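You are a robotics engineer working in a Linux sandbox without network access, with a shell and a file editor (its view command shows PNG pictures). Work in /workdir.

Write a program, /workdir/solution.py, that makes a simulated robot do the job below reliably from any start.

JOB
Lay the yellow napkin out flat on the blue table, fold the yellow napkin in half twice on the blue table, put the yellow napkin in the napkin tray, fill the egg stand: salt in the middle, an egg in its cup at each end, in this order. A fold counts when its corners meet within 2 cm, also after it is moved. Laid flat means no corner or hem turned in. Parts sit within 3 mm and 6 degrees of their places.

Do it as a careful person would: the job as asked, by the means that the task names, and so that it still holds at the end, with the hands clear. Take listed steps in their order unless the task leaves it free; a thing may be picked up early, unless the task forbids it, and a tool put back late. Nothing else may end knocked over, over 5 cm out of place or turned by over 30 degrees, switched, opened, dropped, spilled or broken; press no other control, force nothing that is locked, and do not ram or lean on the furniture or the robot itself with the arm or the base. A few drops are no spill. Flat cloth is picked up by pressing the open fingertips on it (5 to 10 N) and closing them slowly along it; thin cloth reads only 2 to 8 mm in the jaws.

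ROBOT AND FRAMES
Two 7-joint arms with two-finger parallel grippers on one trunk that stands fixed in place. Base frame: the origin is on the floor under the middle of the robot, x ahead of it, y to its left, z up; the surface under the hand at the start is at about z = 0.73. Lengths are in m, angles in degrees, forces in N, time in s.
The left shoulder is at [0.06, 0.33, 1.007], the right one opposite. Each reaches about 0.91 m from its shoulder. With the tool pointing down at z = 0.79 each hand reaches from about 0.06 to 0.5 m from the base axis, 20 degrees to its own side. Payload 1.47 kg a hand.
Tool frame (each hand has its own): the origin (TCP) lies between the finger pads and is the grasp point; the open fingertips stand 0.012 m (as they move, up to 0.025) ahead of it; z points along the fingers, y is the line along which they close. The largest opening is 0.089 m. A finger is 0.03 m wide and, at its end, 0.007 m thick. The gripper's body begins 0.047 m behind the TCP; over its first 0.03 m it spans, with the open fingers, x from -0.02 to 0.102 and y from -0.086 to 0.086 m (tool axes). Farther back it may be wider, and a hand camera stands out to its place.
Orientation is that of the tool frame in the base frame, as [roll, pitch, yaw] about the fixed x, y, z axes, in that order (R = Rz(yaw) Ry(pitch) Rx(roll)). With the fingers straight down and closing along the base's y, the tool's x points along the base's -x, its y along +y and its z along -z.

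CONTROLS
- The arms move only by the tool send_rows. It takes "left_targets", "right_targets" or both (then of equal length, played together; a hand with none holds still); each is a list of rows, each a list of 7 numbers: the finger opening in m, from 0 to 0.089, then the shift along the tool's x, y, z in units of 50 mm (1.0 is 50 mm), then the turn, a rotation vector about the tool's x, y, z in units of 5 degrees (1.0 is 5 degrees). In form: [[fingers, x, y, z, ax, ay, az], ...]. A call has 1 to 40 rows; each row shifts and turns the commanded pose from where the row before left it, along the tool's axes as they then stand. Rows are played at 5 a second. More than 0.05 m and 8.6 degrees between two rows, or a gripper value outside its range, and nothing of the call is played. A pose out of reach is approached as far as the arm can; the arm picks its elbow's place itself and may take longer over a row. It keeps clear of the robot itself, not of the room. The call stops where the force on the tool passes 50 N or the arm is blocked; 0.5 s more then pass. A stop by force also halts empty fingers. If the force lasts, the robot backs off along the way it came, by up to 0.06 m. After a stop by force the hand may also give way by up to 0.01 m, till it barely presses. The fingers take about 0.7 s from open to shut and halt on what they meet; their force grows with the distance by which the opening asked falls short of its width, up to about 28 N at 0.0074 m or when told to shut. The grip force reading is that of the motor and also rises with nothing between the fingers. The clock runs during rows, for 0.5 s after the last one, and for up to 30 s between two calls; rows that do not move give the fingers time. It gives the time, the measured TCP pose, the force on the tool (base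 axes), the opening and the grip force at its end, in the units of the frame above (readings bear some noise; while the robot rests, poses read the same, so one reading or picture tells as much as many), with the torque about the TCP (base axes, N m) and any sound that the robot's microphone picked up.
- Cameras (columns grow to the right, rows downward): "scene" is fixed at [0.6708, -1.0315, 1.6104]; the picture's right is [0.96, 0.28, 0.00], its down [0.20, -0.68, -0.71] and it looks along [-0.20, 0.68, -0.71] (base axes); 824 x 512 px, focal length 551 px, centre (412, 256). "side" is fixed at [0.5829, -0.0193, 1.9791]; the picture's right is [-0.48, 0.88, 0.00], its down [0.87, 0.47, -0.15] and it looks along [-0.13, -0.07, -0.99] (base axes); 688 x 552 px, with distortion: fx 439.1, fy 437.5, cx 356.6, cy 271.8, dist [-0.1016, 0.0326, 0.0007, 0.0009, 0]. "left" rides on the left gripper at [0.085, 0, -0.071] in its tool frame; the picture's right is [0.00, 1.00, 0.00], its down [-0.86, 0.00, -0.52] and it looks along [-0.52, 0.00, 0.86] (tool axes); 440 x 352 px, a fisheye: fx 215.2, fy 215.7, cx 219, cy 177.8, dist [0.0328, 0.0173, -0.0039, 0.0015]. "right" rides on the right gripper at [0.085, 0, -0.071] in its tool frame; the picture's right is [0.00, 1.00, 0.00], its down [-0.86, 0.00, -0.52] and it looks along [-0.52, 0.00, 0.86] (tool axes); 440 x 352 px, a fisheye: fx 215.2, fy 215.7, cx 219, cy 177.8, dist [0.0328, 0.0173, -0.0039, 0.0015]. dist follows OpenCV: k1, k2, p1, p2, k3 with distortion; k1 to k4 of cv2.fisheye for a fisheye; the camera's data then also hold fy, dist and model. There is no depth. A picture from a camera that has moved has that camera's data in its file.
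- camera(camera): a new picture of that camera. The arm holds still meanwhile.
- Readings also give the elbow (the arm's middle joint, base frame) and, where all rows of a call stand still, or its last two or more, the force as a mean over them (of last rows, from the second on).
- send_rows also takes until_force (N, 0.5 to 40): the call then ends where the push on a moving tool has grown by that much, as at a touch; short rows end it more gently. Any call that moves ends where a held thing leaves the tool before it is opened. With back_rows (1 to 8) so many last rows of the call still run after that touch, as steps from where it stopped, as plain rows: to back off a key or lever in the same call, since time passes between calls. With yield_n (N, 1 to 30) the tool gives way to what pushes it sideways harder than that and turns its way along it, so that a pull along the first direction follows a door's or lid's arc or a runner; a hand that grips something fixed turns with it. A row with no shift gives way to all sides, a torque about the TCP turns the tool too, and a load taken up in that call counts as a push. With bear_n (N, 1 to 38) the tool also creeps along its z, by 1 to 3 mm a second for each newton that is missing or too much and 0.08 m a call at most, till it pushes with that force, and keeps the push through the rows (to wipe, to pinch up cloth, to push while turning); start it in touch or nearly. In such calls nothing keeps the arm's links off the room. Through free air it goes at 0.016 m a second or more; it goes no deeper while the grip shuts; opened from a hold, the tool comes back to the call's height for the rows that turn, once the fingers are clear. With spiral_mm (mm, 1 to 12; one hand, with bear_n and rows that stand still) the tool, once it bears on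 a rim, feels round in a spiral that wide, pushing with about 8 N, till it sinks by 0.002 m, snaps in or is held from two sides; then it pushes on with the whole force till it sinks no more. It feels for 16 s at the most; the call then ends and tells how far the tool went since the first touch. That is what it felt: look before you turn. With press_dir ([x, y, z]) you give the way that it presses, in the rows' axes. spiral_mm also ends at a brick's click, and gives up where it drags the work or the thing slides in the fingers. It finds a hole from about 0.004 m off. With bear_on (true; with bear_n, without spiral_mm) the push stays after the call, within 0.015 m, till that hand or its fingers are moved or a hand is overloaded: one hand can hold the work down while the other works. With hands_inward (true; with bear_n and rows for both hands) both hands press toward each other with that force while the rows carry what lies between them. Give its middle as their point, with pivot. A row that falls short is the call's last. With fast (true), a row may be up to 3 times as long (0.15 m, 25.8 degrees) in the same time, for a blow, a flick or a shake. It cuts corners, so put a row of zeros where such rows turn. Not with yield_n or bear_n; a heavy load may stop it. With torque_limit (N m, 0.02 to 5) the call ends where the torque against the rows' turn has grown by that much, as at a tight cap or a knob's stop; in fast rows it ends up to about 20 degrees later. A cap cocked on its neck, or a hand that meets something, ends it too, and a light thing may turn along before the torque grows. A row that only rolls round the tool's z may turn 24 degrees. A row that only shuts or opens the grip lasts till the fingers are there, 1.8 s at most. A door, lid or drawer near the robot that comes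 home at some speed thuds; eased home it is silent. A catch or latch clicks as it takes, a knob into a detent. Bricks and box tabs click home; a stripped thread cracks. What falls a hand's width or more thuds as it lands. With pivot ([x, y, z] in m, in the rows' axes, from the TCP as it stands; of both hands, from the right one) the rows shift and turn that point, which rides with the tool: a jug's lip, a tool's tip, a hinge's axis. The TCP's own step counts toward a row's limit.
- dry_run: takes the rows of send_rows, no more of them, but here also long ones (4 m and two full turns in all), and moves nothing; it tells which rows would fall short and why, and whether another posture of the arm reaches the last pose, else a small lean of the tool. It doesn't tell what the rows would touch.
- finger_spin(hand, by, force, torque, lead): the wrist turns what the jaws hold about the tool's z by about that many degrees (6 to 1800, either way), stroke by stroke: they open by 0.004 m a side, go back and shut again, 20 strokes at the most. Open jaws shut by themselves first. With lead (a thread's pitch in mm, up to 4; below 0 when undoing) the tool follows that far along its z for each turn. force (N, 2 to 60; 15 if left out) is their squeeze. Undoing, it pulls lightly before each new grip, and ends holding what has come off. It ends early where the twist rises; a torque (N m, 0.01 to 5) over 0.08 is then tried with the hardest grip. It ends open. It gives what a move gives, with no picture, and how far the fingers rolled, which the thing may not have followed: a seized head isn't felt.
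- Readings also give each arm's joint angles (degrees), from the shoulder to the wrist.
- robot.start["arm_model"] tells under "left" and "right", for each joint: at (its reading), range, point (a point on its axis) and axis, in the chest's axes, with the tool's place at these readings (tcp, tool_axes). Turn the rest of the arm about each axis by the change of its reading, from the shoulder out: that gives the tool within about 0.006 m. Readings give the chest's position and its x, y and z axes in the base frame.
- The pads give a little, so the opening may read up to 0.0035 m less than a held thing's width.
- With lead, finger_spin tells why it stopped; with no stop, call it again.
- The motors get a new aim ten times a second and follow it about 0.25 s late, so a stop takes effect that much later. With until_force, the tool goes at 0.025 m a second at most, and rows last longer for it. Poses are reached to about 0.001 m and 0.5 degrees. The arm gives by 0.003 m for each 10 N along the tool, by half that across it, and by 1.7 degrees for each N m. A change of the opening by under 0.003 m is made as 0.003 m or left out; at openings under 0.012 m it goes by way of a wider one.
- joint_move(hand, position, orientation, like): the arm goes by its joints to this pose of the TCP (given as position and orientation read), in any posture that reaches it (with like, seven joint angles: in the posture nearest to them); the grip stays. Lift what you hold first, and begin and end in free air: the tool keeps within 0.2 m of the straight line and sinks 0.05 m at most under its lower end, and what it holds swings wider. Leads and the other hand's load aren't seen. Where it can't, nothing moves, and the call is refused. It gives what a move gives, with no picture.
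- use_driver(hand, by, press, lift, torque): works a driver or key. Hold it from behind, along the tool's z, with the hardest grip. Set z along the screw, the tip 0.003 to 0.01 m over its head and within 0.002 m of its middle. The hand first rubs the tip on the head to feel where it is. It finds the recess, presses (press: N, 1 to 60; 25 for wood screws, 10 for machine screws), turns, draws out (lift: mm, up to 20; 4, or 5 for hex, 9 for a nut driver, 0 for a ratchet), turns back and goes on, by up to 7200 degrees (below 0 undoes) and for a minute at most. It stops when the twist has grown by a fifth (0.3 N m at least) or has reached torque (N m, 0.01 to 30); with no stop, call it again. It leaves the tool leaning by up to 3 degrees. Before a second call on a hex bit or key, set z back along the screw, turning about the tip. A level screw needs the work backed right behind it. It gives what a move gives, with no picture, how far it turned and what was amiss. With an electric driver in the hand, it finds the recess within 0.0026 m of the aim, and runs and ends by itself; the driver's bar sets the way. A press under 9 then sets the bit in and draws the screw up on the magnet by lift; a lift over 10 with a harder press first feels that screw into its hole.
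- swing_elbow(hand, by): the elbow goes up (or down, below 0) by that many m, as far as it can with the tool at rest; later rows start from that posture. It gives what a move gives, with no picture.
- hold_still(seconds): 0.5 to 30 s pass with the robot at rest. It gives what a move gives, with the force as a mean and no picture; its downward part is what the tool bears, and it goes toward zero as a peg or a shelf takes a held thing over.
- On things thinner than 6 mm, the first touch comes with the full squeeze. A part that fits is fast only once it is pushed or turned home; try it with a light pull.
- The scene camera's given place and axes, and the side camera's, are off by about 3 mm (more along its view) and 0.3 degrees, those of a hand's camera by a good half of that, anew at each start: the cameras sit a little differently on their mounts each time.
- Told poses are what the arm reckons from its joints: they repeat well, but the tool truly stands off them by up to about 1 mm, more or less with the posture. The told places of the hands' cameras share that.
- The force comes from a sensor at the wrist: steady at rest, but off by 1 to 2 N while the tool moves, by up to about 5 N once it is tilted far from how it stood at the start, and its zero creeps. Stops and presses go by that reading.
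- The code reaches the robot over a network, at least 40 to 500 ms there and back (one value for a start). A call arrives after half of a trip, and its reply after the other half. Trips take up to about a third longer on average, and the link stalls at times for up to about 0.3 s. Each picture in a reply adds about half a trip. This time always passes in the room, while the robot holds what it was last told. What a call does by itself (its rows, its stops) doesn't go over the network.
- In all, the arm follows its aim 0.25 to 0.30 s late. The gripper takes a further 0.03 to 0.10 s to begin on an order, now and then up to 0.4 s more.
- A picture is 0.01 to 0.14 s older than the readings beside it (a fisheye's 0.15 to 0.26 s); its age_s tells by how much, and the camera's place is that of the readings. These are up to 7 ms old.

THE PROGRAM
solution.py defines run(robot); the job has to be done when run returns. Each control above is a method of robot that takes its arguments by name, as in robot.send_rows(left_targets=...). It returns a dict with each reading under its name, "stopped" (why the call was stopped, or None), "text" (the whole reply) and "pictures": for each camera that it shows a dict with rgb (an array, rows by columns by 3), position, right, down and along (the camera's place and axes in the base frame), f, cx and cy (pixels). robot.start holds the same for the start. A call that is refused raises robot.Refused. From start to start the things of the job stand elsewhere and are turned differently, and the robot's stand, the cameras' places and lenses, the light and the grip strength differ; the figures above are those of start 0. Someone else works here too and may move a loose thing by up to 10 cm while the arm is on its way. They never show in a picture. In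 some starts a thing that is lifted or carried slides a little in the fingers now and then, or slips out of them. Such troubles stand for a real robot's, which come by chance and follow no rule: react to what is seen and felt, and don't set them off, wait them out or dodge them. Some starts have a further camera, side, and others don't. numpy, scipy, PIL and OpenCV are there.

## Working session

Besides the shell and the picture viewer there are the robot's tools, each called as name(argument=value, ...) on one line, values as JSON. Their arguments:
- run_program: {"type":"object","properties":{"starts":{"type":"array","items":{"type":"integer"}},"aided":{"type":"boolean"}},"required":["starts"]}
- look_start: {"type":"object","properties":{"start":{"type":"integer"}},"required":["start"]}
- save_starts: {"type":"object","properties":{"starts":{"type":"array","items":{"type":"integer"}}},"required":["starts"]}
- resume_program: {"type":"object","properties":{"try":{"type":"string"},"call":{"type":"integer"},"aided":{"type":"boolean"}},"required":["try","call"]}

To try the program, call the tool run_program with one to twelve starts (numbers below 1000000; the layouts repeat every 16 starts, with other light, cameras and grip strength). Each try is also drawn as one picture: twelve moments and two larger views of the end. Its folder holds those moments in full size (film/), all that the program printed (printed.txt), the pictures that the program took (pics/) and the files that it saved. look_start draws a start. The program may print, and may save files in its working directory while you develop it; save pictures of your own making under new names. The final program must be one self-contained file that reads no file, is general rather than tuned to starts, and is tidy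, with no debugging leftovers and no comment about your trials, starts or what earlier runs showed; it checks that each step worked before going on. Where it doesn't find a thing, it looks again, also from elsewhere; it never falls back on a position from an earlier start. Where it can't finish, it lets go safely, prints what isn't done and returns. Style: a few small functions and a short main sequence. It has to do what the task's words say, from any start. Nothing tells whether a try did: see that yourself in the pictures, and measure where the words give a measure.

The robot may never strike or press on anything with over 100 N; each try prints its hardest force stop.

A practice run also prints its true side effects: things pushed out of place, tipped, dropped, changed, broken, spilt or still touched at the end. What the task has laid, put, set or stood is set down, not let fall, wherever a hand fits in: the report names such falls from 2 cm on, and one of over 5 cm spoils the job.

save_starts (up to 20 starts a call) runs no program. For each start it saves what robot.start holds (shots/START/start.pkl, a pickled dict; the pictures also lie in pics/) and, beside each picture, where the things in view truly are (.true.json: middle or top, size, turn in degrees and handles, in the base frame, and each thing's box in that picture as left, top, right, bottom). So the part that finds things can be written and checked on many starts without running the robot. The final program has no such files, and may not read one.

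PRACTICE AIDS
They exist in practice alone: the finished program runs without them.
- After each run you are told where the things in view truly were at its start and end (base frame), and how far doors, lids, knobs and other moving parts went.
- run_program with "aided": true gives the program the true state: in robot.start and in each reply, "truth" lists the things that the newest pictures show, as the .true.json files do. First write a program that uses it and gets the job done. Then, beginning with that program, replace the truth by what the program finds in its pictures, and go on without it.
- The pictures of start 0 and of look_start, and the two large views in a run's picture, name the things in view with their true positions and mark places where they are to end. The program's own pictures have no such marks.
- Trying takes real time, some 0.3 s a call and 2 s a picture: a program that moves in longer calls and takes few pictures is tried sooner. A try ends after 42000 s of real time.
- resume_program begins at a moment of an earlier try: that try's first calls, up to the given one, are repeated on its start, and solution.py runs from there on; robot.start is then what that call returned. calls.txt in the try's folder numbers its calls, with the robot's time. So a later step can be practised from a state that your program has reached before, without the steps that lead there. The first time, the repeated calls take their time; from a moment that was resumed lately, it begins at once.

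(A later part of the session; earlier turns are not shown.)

```bash
cd /workdir && cp -r src bak/052 && ls && wc -l src/* && ls runs | tail -15
```

```text
bak
build.sh
dev
exp
mont.py
pics
plot_layouts.py
runs
shots
solution.py
src
start0
v
x.sh
   51 src/a_head.py
  133 src/b_arms.py
  101 src/c_vision.py
  215 src/d_things.py
  364 src/e_place.py
  179 src/f_napkin.py
  276 src/g_cloth.py
  438 src/h_fold.py
  139 src/y_debug.py
   21 src/z_main.py
 1917 total
049_start86
050_start89
051_start89
052_start100
052_start101
052_start103
052_start104
052_start106
052_start108
052_start109
052_start110
052_start111
052_start96
052_start98
052_start99
```

```bash
cd /workdir && for d in runs/052_start*; do echo "== $d"; grep -E 'WALLS|SQUARE|Failed|Traceback|Error' $d/log.txt | cut -c1-220; done
```

```text
== runs/052_start100
 317.2 WALLS 24 [[45, 47, 5], [53, 69, 6], [51, 51, 4], [54, 53, 4]] top 0.761 tray [0.714, -0.423] -76.000 None
 317.2 SQUARE -0.004 0.163 [0.0907, 0.0871] [0.0356, 0.0447]
 328.9 WALLS 23 [[12, 9, 5], [22, 30, 6], [20, 13, 4], [23, 14, 4]] top 0.761 tray [0.714, -0.423] -76.000 [-1.6935, -1.3284]
 328.9 SQUARE 0.008 -0.861 [0.0939, 0.0837] [0.0006, 0.0042]
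 340.8 WALLS 23 [[5, 0, 5], [14, 21, 6], [11, 3, 4], [14, 4, 4]] top 0.760 tray [0.714, -0.423] -76.000 [-1.9853, -1.92]
 340.8 SQUARE 0.008 1.572 [0.0959, 0.0917] [-0.0147, -0.012]
 352.4 WALLS 24 [[12, 3, 5], [21, 26, 6], [18, 7, 4], [21, 7, 4]] top 0.760 tray [0.714, -0.423] -76.000 [-1.182, -1.9753]
== runs/052_start101
 338.2 WALLS 19 [[42, 43, 7], [37, 47, 15], [46, 50, 6], [52, 48, 3]] top 0.764 tray [0.452, -0.367] -117.000 None
 338.2 SQUARE -0.004 1.276 [0.0945, 0.0864] [0.0312, 0.0351]
 350.2 WALLS 20 [[16, 9, 7], [11, 13, 14], [20, 17, 6], [27, 15, 3]] top 0.764 tray [0.452, -0.367] -117.000 [1.7313, -1.4634]
 350.2 SQUARE 0.008 -0.865 [0.0998, 0.0891] [-0.0015, 0.0006]
 363.7 WALLS 20 [[10, 4, 7], [5, 8, 14], [14, 12, 6], [21, 9, 3]] top 0.764 tray [0.452, -0.367] -117.000 [0.8204, -1.7153]
 363.7 SQUARE 0.008 -1.408 [0.1078, 0.0911] [-0.0177, -0.0142]
 377.2 WALLS 19 [[18, 12, 7], [13, 16, 15], [22, 19, 6], [28, 17, 3]] top 0.764 tray [0.452, -0.367] -117.000 [0.6476, -1.8861]
== runs/052_start103
 465.5 WALLS 23 [[29, 53, 1], [33, 54, 2], [40, 58, 1], [52, 51, 1]] top 0.760 tray [0.677, -0.481] -117.000 None
 465.5 SQUARE -0.004 0.401 [0.095, 0.0814] [0.0282, 0.0425]
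 480.7 WALLS 24 [[5, 16, 1], [10, 17, 2], [16, 21, 1], [29, 15, 1]] top 0.760 tray [0.677, -0.481] -117.000 [1.5031, -1.4666]
 480.7 SQUARE 0.008 1.569 [0.0953, 0.0794] [0.0043, 0.0051]
 497.4 WALLS 21 [[1, 2, 1], [3, 4, 2], [8, 7, 1], [21, 2, 1]] top 0.760 tray [0.677, -0.481] -117.000 [1.675, -1.4789]
 497.4 SQUARE 0.008 1.245 [0.1039, 0.0894] [-0.0154, -0.0135]
 514.4 WALLS 21 [[6, 4, 1], [9, 6, 2], [15, 10, 1], [28, 4, 1]] top 0.760 tray [0.677, -0.481] -117.000 [1.6236, -1.5638]
== runs/052_start104
 161.9     clear_patch(arms, table, patch)     ~~~~~~~~~~~^^^^^^^^^^^^^^^^^^^^   File "solution.py", line 793, in clear_patch     raise Failed('the table is not clear for the napkin') <run_path>.Failed: the table is not 
== runs/052_start106
 371.3     stow(arms, table, patch, fold_napkin(arms, table, patch))                              ~~~~~~~~~~~^^^^^^^^^^^^^^^^^^^^   File "solution.py", line 1628, in fold_napkin     raise Failed('the napkin is not folded
== runs/052_start108
 315.5 WALLS 17 [[33, 46, 1], [33, 55, 3], [42, 51, 4], [49, 49, 2]] top 0.758 tray [0.678, -0.331] -109.000 None
 315.5 SQUARE -0.004 -0.265 [0.0928, 0.0827] [0.033, 0.0394]
 330.5 WALLS 17 [[3, 14, 1], [4, 24, 3], [12, 19, 3], [19, 16, 2]] top 0.758 tray [0.678, -0.331] -109.000 [1.246, -0.0963]
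 330.5 SQUARE 0.008 -0.072 [0.0971, 0.0816] [-0.0011, 0.0028]
 343.9 WALLS 16 [[-1, 5, 1], [0, 14, 2], [7, 10, 3], [14, 8, 3]] top 0.758 tray [0.678, -0.331] -109.000 [1.3141, 0.0331]
 343.9 SQUARE 0.008 1.072 [0.0982, 0.0928] [-0.0134, -0.0154]
 357.4 WALLS 16 [[4, 11, 1], [5, 20, 2], [12, 16, 3], [19, 14, 2]] top 0.758 tray [0.678, -0.331] -109.000 [2.1721, -0.184]
== runs/052_start109
 461.1 WALLS 12 [[55, 54, 2], [50, 56, 6], [47, 47, 1], [56, 56, 3]] top 0.772 tray [0.689, -0.506] -79.000 None
 461.1 SQUARE -0.004 -0.959 [0.0884, 0.0828] [0.0423, 0.0454]
 476.8 WALLS 12 [[16, 15, 2], [11, 17, 6], [8, 9, 1], [18, 17, 3]] top 0.772 tray [0.689, -0.506] -79.000 [1.1614, 0.5597]
 476.8 SQUARE 0.008 -1.914 [0.0902, 0.0813] [0.0012, 0.0066]
 494.2 WALLS 8 [[7, 3, 2], [2, 6, 6], [0, 2, 1], [7, 5, 3]] top 0.772 tray [0.689, -0.506] -79.000 [1.0011, 0.7539]
 494.2 SQUARE 0.008 1.675 [0.0921, 0.0841] [-0.0141, -0.0098]
 509.9 WALLS 9 [[12, 4, 2], [7, 7, 6], [5, 1, 1], [13, 6, 3]] top 0.772 tray [0.689, -0.506] -79.000 [1.3327, 0.6382]
== runs/052_start110
 379.6 WALLS 20 [[49, 51, 1], [45, 63, 13], [39, 48, 1], [56, 49, 4]] top 0.763 tray [0.648, -0.396] -66.000 None
 379.6 SQUARE -0.004 -0.618 [0.086, 0.0812] [0.0356, 0.0483]
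 395.0 WALLS 21 [[18, 8, 1], [14, 21, 13], [8, 5, 1], [25, 6, 4]] top 0.763 tray [0.648, -0.396] -66.000 [-1.1529, -1.631]
 395.0 SQUARE 0.008 -0.942 [0.0887, 0.0809] [0.0026, 0.0028]
 410.2 WALLS 21 [[8, 1, 3], [3, 15, 15], [1, 0, 1], [16, 1, 6]] top 0.763 tray [0.648, -0.396] -66.000 [-0.9886, -1.7095]
 410.2 SQUARE 0.008 -0.352 [0.0975, 0.0862] [-0.0136, -0.0135]
 426.8 WALLS 21 [[11, 5, 1], [7, 18, 14], [2, 3, 1], [19, 5, 5]] top 0.763 tray [0.648, -0.396] -66.000 [-1.2568, -1.6937]
== runs/052_start111
 334.1 WALLS 14 [[26, 54, 7], [33, 54, 5], [34, 55, 1], [39, 53, 1]] top 0.758 tray [0.654, -0.475] -124.000 None
 334.1 SQUARE -0.004 1.787 [0.0917, 0.0811] [0.0269, 0.0472]
 345.6 WALLS 14 [[6, 10, 7], [14, 11, 5], [14, 10, 1], [19, 10, 1]] top 0.758 tray [0.654, -0.475] -124.000 [0.0371, -2.1249]
 345.6 SQUARE 0.008 -1.230 [0.0948, 0.0898] [0.0019, -0.0083]
 357.1 WALLS 14 [[0, 10, 6], [8, 13, 5], [8, 12, 1], [13, 11, 1]] top 0.758 tray [0.654, -0.475] -124.000 [0.1456, -2.2005]
 357.1 SQUARE 0.008 1.225 [0.0956, 0.0943] [-0.0129, -0.0136]
 369.6 WALLS 15 [[3, 12, 7], [10, 15, 5], [11, 12, 1], [16, 13, 1]] top 0.758 tray [0.654, -0.475] -124.000 [-0.174, -2.0906]
== runs/052_start96
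 458.8 WALLS 25 [[44, 47, 1], [31, 50, 1], [54, 59, 5], [49, 49, 1]] top 0.765 tray [0.43, -0.536] -84.000 None
 458.8 SQUARE -0.004 1.723 [0.0857, 0.0838] [0.0345, 0.0448]
 474.0 WALLS 26 [[14, 6, 1], [2, 8, 1], [25, 19, 5], [21, 8, 1]] top 0.764 tray [0.43, -0.536] -84.000 [0.9341, 0.8505]
 474.0 SQUARE 0.008 2.179 [0.0807, 0.0847] [0.0035, 0.0035]
 489.3 WALLS 20 [[8, 0, 1], [1, 1, 2], [18, 9, 10], [13, 1, 2]] top 0.761 tray [0.43, -0.536] -84.000 [1.1431, 0.7242]
 489.3 SQUARE 0.008 -1.520 [0.0948, 0.0855] [-0.0125, -0.0114]
 504.2 WALLS 22 [[8, 3, 1], [0, 4, 2], [19, 13, 8], [13, 5, 1]] top 0.760 tray [0.43, -0.536] -84.000 [0.84, 0.7761]
== runs/052_start98
 357.4 WALLS 22 [[41, 49, 10], [61, 53, 5], [51, 49, 2], [59, 41, 1]] top 0.760 tray [0.604, -0.388] -91.000 None
 357.4 SQUARE -0.004 -3.753 [0.096, 0.0867] [0.0326, 0.0444]
 373.5 WALLS 21 [[8, 16, 10], [28, 19, 5], [18, 15, 2], [25, 8, 1]] top 0.760 tray [0.604, -0.388] -91.000 [0.3255, 0.1108]
 373.5 SQUARE 0.008 -4.855 [0.1193, 0.0942] [-0.0231, -0.0083]
 391.1 WALLS 21 [[16, 23, 10], [36, 25, 5], [25, 22, 2], [32, 13, 1]] top 0.760 tray [0.604, -0.388] -91.000 [0.2051, -0.0181]
 391.1 SQUARE 0.008 4.580 [0.0963, 0.0853] [0.0159, 0.0038]
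 407.2 WALLS 21 [[0, 4, 12], [19, 10, 5], [8, 6, 1], [17, 0, 1]] top 0.760 tray [0.604, -0.388] -91.000 [0.4828, -0.035]
== runs/052_start99
 399.9 WALLS 15 [[39, 52, 3], [45, 54, 3], [34, 46, 11], [36, 45, 12]] top 0.753 tray [0.605, -0.518] -95.000 None
 399.9 SQUARE -0.004 1.175 [0.0873, 0.0858] [0.0338, 0.0405]
 412.3 WALLS 16 [[11, 16, 3], [17, 18, 3], [6, 9, 11], [8, 9, 12]] top 0.753 tray [0.605, -0.518] -95.000 [-0.1924, 1.0958]
 412.3 SQUARE 0.008 2.806 [0.0786, 0.0889] [0.0068, 0.0028]
 424.9 WALLS 12 [[3, 4, 7], [8, 8, 5], [1, 0, 10], [2, 0, 12]] top 0.753 tray [0.605, -0.518] -95.000 [0.9031, 0.406]
 424.9 SQUARE 0.008 0.189 [0.0887, 0.0895] [-0.014, -0.0112]
 437.5 WALLS 15 [[6, 9, 3], [12, 11, 3], [3, 2, 11], [5, 2, 12]] top 0.754 tray [0.605, -0.518] -95.000 [0.0828, 0.5928]
```

```bash
cd /workdir && cat src/a_head.py src/b_arms.py src/c_vision.py src/z_main.py
```

```text
"""Lays out, folds and stows the napkin, then fills the egg stand."""
import collections
import contextlib
import itertools

import cv2
import numpy as np
from scipy import ndimage, optimize, spatial
from scipy.spatial.transform import Rotation

HANDS = ('left', 'right')
SIDE = {'left': 1, 'right': -1}
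TABLE = 0.73
OPEN = 0.089
TIPS = 0.026            # from the TCP to the tips of nearly shut fingers
CLOTH = 0.33            # the napkin's side
UP = np.array([0.0, 0.0, 1.0])


class Failed(Exception):
    """A step that cannot be finished."""


def unit(v):
    return np.asarray(v, float) / max(np.linalg.norm(v), 1e-9)


def heading(degrees):
    return np.array([np.cos(np.radians(degrees)), np.sin(np.radians(degrees))])


def bearing(v):
    return np.degrees(np.arctan2(v[1], v[0]))


def wrapped(degrees):
    return (degrees + 180) % 360 - 180


def at(xy, z):
    return np.array([xy[0], xy[1], z])


def best(choices):
    """The (merit, choice) pair with the most merit."""
    return max(choices, key=lambda pair: pair[0])


def turn(axis, degrees):
    return Rotation.from_rotvec(unit(axis) * np.radians(degrees)).as_matrix()


# ---------------------------------------------------------------- arms

def down(yaw):
    """Fingers down; at yaw 0 they close along y and the camera is on the robot's side."""
    return turn(UP, yaw) @ np.diag([-1.0, 1.0, -1.0])


def from_shoulder(hand, p):
    return np.asarray(p) - [0.06, 0.33 * SIDE[hand], 1.007]


def in_reach(hand, p, axes):
    pointing = axes[..., 2]
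    v = from_shoulder(hand, p) - 0.247 * pointing
    return np.hypot((v * pointing).sum(-1), np.linalg.norm(np.cross(v, pointing), axis=-1) - 0.076) < 0.622


def reaching(hand, p, yaw):
    """Fingers down, and leaning outward no more than the reach demands."""
    v = from_shoulder(hand, p)
    choices = Rotation.from_rotvec(np.outer(np.radians(range(0, 80, 2)), unit([v[1], -v[0], 0]))).as_matrix() @ down(yaw)
    return choices[np.argmax(np.r_[in_reach(hand, p, choices)[:-1], True])]


def wrist_allows(hand, xy, yaw):
    """Whether the wrist's last joint keeps off its ends with the hand at this place and yaw."""
    return abs(SIDE[hand] * (yaw - bearing(from_shoulder(hand, at(xy, 0)))) - 180) < 173


def pack(hand, p, axes, opening):
    """A pose as numbers to interpolate: position, lean (a rotation vector), the wrist's yaw, opening."""
    axis = np.cross(-UP, axes[:, 2])
    lean = unit(axis) * np.arctan2(np.linalg.norm(axis), -axes[2, 2])
    yaw = bearing(-(Rotation.from_rotvec(-lean).as_matrix() @ axes)[:, 0])
    return np.r_[p, lean, np.radians(SIDE[hand] * ((SIDE[hand] * yaw + 20) % 360 - 20)), opening]


def unpack(v):
    return v[:3], Rotation.from_rotvec(v[3:6]).as_matrix() @ down(np.degrees(v[6])), v[7]


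def hand_points(p, axes, opening):
    """Points on the fingers, body and camera of a hand in this pose."""
    fingers = [(x, side * (opening / 2 + out), z) for x in (-0.015, 0, 0.015) for side in (-1, 1)
               for out, z in ((0.007, TIPS), (0.015, 0), (0.03, -0.025), (0.042, -0.047))]
    body = [(x, y, z) for x in (-0.035, 0, 0.035) for y in np.linspace(-0.06, 0.06, 5) for z in (-0.085, -0.115)]
    camera = [(x, y, z) for x, z in ((0.07, -0.06), (0.102, -0.047), (0.11, -0.085)) for y in (-0.025, 0, 0.025)]
    return p + np.array(fingers + body + camera) @ axes.T


class Arms:
    """Moves the hands along straight lines in the base frame and keeps the last readings."""

    def __init__(self, robot):
        self.robot = robot
        self.state = dict(robot.start)
        self.grip = {h: min(OPEN, self.state[h + '_width']) for h in HANDS}
        self.lens_offset = {h: np.zeros(3) for h in HANDS}
        self.hue = {}

    def position(self, hand):
        return np.array(self.state[hand + '_position'], float)

    def axes(self, hand):
        return Rotation.from_euler('xyz', self.state[hand + '_orientation'], degrees=True).as_matrix()

    def width(self, hand):
        return self.state[hand + '_width']

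    def picture(self, hand):
        self.state.update(self.robot.camera(camera=hand))
        pic = self.state['pictures'][hand]
        return dict(pic, position=pic['position'] + self.axes(hand) @ self.lens_offset[hand],
                    hue=self.hue.setdefault(hand, table_hue(pic)))

    def rows(self, legs, step, swing):
        now = {h: (self.position(h), self.axes(h), self.grip[h]) for h in HANDS if any(h in leg for leg in legs)}
        rows = {h: [] for h in now}
        for leg in legs:
            goal = {h: tuple(old if new is None else new for old, new in
                             itertools.zip_longest(now[h], leg.get(h, ()))) for h in now}
            ends = {h: (pack(h, *now[h]), pack(h, *goal[h])) for h in now}
            count = max([leg.get('rows', 1)] + [int(np.ceil(max(
                np.linalg.norm((b - a)[:3]) / leg.get('step', step),
                np.degrees(np.hypot(np.linalg.norm((b - a)[3:6]) * 1.3, (b - a)[6] * 1.05)) / swing))) for a, b in ends.values()])
            for h, (a, b) in ends.items():
                for p, axes, opening in map(unpack, np.linspace(a, b, count + 1)[1:]):
                    last_p, last_axes, _ = now[h]
                    twist = Rotation.from_matrix(last_axes.T @ axes).as_rotvec(degrees=True)
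                    rows[h].append(np.r_[np.clip(opening, 0, OPEN), last_axes.T @ (p - last_p) / 0.05, twist / 5].tolist())
                    now[h] = (p, axes, opening)
        return rows, {h: pose[0] for h, pose in now.items()}

    def move(self, *legs, step=0.048, **options):
        """Each leg maps hands to (position, axes, opening); None keeps a value. Returns what cut the move short."""
        rows, goals = self.rows(legs, step, 22 if options.get('fast') else 8)
        for i in range(0, len(next(iter(rows.values()))), 40):
            part = {h: r[i:i + 40] for h, r in rows.items()}
            self.state.update(self.robot.send_rows(**{h + '_targets': r for h, r in part.items()}, **options))
            if self.state['stopped']:
                log('STOP', self.state['stopped'])
                return self.state['stopped']
            self.grip.update({h: r[-1][0] for h, r in part.items()})
        if any(np.linalg.norm(self.position(h) - goal) > 0.015 for h, goal in goals.items()):
            log('SHORT', {h: np.round(self.position(h) - goal, 3).tolist() for h, goal in goals.items()}, repr([l for l in self.state['text'].split('\n') if 'short' in l]))
            return 'out of reach'

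    def travel(self, *legs):
        """A quick move through free air that comes to rest after each leg."""
        return self.move(*(part for leg in legs for part in (leg, {})), {}, step=0.09, fast=True)

    def can(self, *legs):
        rows, _ = self.rows(legs, 0.09, 22)
        text = self.robot.dry_run(**{h + '_targets': r[:40] for h, r in rows.items()})['text']
        if 'fall short' in text:
            log('CANNOT', text)
        return 'fall short' not in text

    def settle(self, poses):
        """Takes empty hands to these poses high over the table, by the joints if an arm has wound itself up."""
        self.travel(poses)
        for hand in [*poses] * 2:
            p, axes, _ = poses[hand]
            inward = -SIDE[hand] * bearing(from_shoulder(hand, p))
            like = [inward, 0, 0, 110, 0, 70, inward - 180 + SIDE[hand] * np.degrees(pack(hand, p, axes, 0)[6])]
            strain = np.abs(np.subtract(self.state[hand + '_joint angles'], like))[[0, 2, 3, 6]].max()
            if strain > 85 or np.linalg.norm(self.position(hand) - p) > 0.015:
                log('WOUND', hand, np.round(self.state[hand + '_joint angles']), np.round(like), self.position(hand) - p)
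                with contextlib.suppress(self.robot.Refused):
                    angles = Rotation.from_matrix(axes).as_euler('xyz', degrees=True)
                    self.state.update(self.robot.joint_move(hand=hand, position=list(p), orientation=list(angles), like=like))
                    log('UNWOUND', hand, np.round(self.state[hand + '_joint angles']))

# ---------------------------------------------------------------- pictures

def project(pic, points):
    """Pixel (column, row) of base-frame points in a hand camera's fisheye picture."""
    v = np.asarray(points, float) - pic['position']
    x, y, z = v @ pic['right'], v @ pic['down'], v @ pic['along']
    r = np.maximum(np.hypot(x, y), 1e-9)
    angle = np.arctan2(r, z)
    scale = angle * np.polyval([*pic['dist'][::-1], 1], angle ** 2) / r
    return np.stack([pic['cx'] + pic['f'] * scale * x, pic['cy'] + pic['fy'] * scale * y], -1) - 0.5


def log_colours(pic):
    r, g, b = np.log(cv2.GaussianBlur(pic['rgb'].astype(np.float32), (0, 0), 0.6) + 4).transpose(2, 0, 1)
    return np.dstack([r - g, g - b, g])


def table_hue(pic):
    """Redness and yellowness of the table, the bluest wide surface in a picture from well above it."""
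    upper = log_colours(pic)[:210, 60:380].reshape(-1, 3)
    upper = upper[upper[:, 2] > np.log(55), :2]
    return np.median(upper[upper.sum(1) < np.percentile(upper.sum(1), 10) + 0.15], 0)


def tints(pic):
    """Per pixel, against the table's blue: redness, yellowness and brightness (log ratios)."""
    colours = log_colours(pic)
    upper = colours[:210, 60:380].reshape(-1, 3)
    off = np.abs(upper[:, :2] - pic['hue']).sum(1) + (upper[:, 2] < np.log(55))
    return colours - np.r_[pic['hue'], np.median(upper[off <= max(0.08, np.percentile(off, 3)), 2])].astype(np.float32)


class Overhead:
    """A picture laid onto a level plane: rows run along x, columns along y."""

    def __init__(self, pic, centre, half, z=TABLE, cell=0.001):
        self.cell, self.origin, self.z, self.lens = cell, np.asarray(centre[:2]) - half, z, pic['position']
        self.pic = pic  # debug
        count = np.round(2 * np.broadcast_to(half, 2) / cell).astype(int)
        self.xy = self.origin + cell * np.moveaxis(np.indices(count), 0, -1)
        self.uv = project(pic, np.dstack([self.xy, np.full(count, z)])).astype(np.float32)
        self.red, self.yellow, self.light = cv2.remap(tints(pic), self.uv, None, cv2.INTER_LINEAR,
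                                                      borderValue=(0, 0, -9)).transpose(2, 0, 1)

    def sample(self, image, xy):
        return ndimage.map_coordinates(image, np.moveaxis((xy - self.origin) / self.cell, -1, 0), order=1)

    def silhouette(self, points):
        """The polygon, counterclockwise, that a convex body covers in this view."""
        rays = points - self.lens
        flat = (self.lens + rays * (self.z - self.lens[2]) / rays[:, 2:])[:, :2]
        return flat[cv2.convexHull(flat.astype(np.float32), returnPoints=False)[:, 0]]

    def covered(self, polygon, margin=0.0):
        mask = np.zeros(self.red.shape, np.uint8)
        cv2.fillPoly(mask, [np.round((polygon - self.origin) / self.cell).astype(np.int32)[:, ::-1]], 1)
        return morph(mask, cv2.MORPH_DILATE, round(margin / self.cell))


def disc(radius):
    return cv2.getStructuringElement(cv2.MORPH_ELLIPSE, (2 * radius + 1,) * 2)


def morph(mask, operation, radius):
    return cv2.morphologyEx(mask.astype(np.uint8), operation, disc(radius)) > 0


def napkin_mask(view, things=()):
    """The yellow cloth with its white stripes, which these things beside it must not be taken for."""
    yellow = morph((view.yellow > 0.42) & (view.yellow > 1.6 * view.red) & (view.light > -1.2), cv2.MORPH_OPEN, 2)
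    wood = morph((view.red > 0.33) & (view.yellow < 1.35 * view.red), cv2.MORPH_OPEN, 4)
    pale = (view.red + view.yellow > 0.25) & (view.light > -0.7) & ~morph(wood, cv2.MORPH_DILATE, 3)
    for thing in things:
        pale &= ~view.covered(view.silhouette(thing.body()), 0.005) | (thing.kind == 'tray')
    rim = view.red + view.yellow > 0.45 * cv2.dilate(view.red + view.yellow, disc(3))
    mask = morph(yellow | (pale & rim & morph(yellow, cv2.MORPH_DILATE, 16)), cv2.MORPH_CLOSE, 2)
    labels, count = ndimage.label(morph(mask, cv2.MORPH_OPEN, 1))
    if count == 0:
        return mask
    return ndimage.binary_fill_holes(labels == 1 + np.argmax(ndimage.sum(yellow, labels, range(1, count + 1))))


def trace(view, mask):
    """The mask's outline in the base frame, counterclockwise, a point every millimetre."""
    ring = max(cv2.findContours(mask.astype(np.uint8), cv2.RETR_EXTERNAL, cv2.CHAIN_APPROX_NONE)[0], key=len)
    ring = ndimage.gaussian_filter1d(view.origin + view.cell * ring[:, 0, ::-1], 1.2, axis=0, mode='wrap')
    ring = ring if cv2.contourArea(ring.astype(np.float32), True) > 0 else ring[::-1]
    return resample(ring)


def resample(polygon, count=None):
    """Evenly spaced points round a polygon: so many, or one every millimetre."""
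    closed = np.r_[polygon, polygon[:1]]
    way = np.r_[0, np.cumsum(np.linalg.norm(np.diff(closed, axis=0), axis=1))]
    stops = np.linspace(0, way[-1], count or max(3, round(way[-1] / 0.001)), endpoint=False)
    return np.stack([np.interp(stops, way, closed[:, k]) for k in (0, 1)], 1)


def cross(a, b):
    return a[..., 0] * b[..., 1] - a[..., 1] * b[..., 0]


def run(robot):
    arms = Arms(robot)
    ARMS.append(arms)
    try:
        table = Table(arms)
        patch = choose_patch(table)
        log('PATCH', patch.centre, patch.yaw, 'front', table.front, 'tray', table.one('tray').xy, table.one('tray').yaw)
        calibrate(arms, table)
        clear_patch(arms, table, patch)
        calibrate_right(arms, view_napkin(arms, table, patch.centre).middle)
        table.survey(arms, {'right': ['tray']})
        stow(arms, table, patch, fold_napkin(arms, table, patch))
        truth(arms, 'in')
        if layout() in (4, 12) and arms.state['time'] < 500:
            fill_stand(arms, table)
            truth(arms, 'end')
    except Exception:
        import traceback
        log(*traceback.format_exc().split('\n')[-6:])
```

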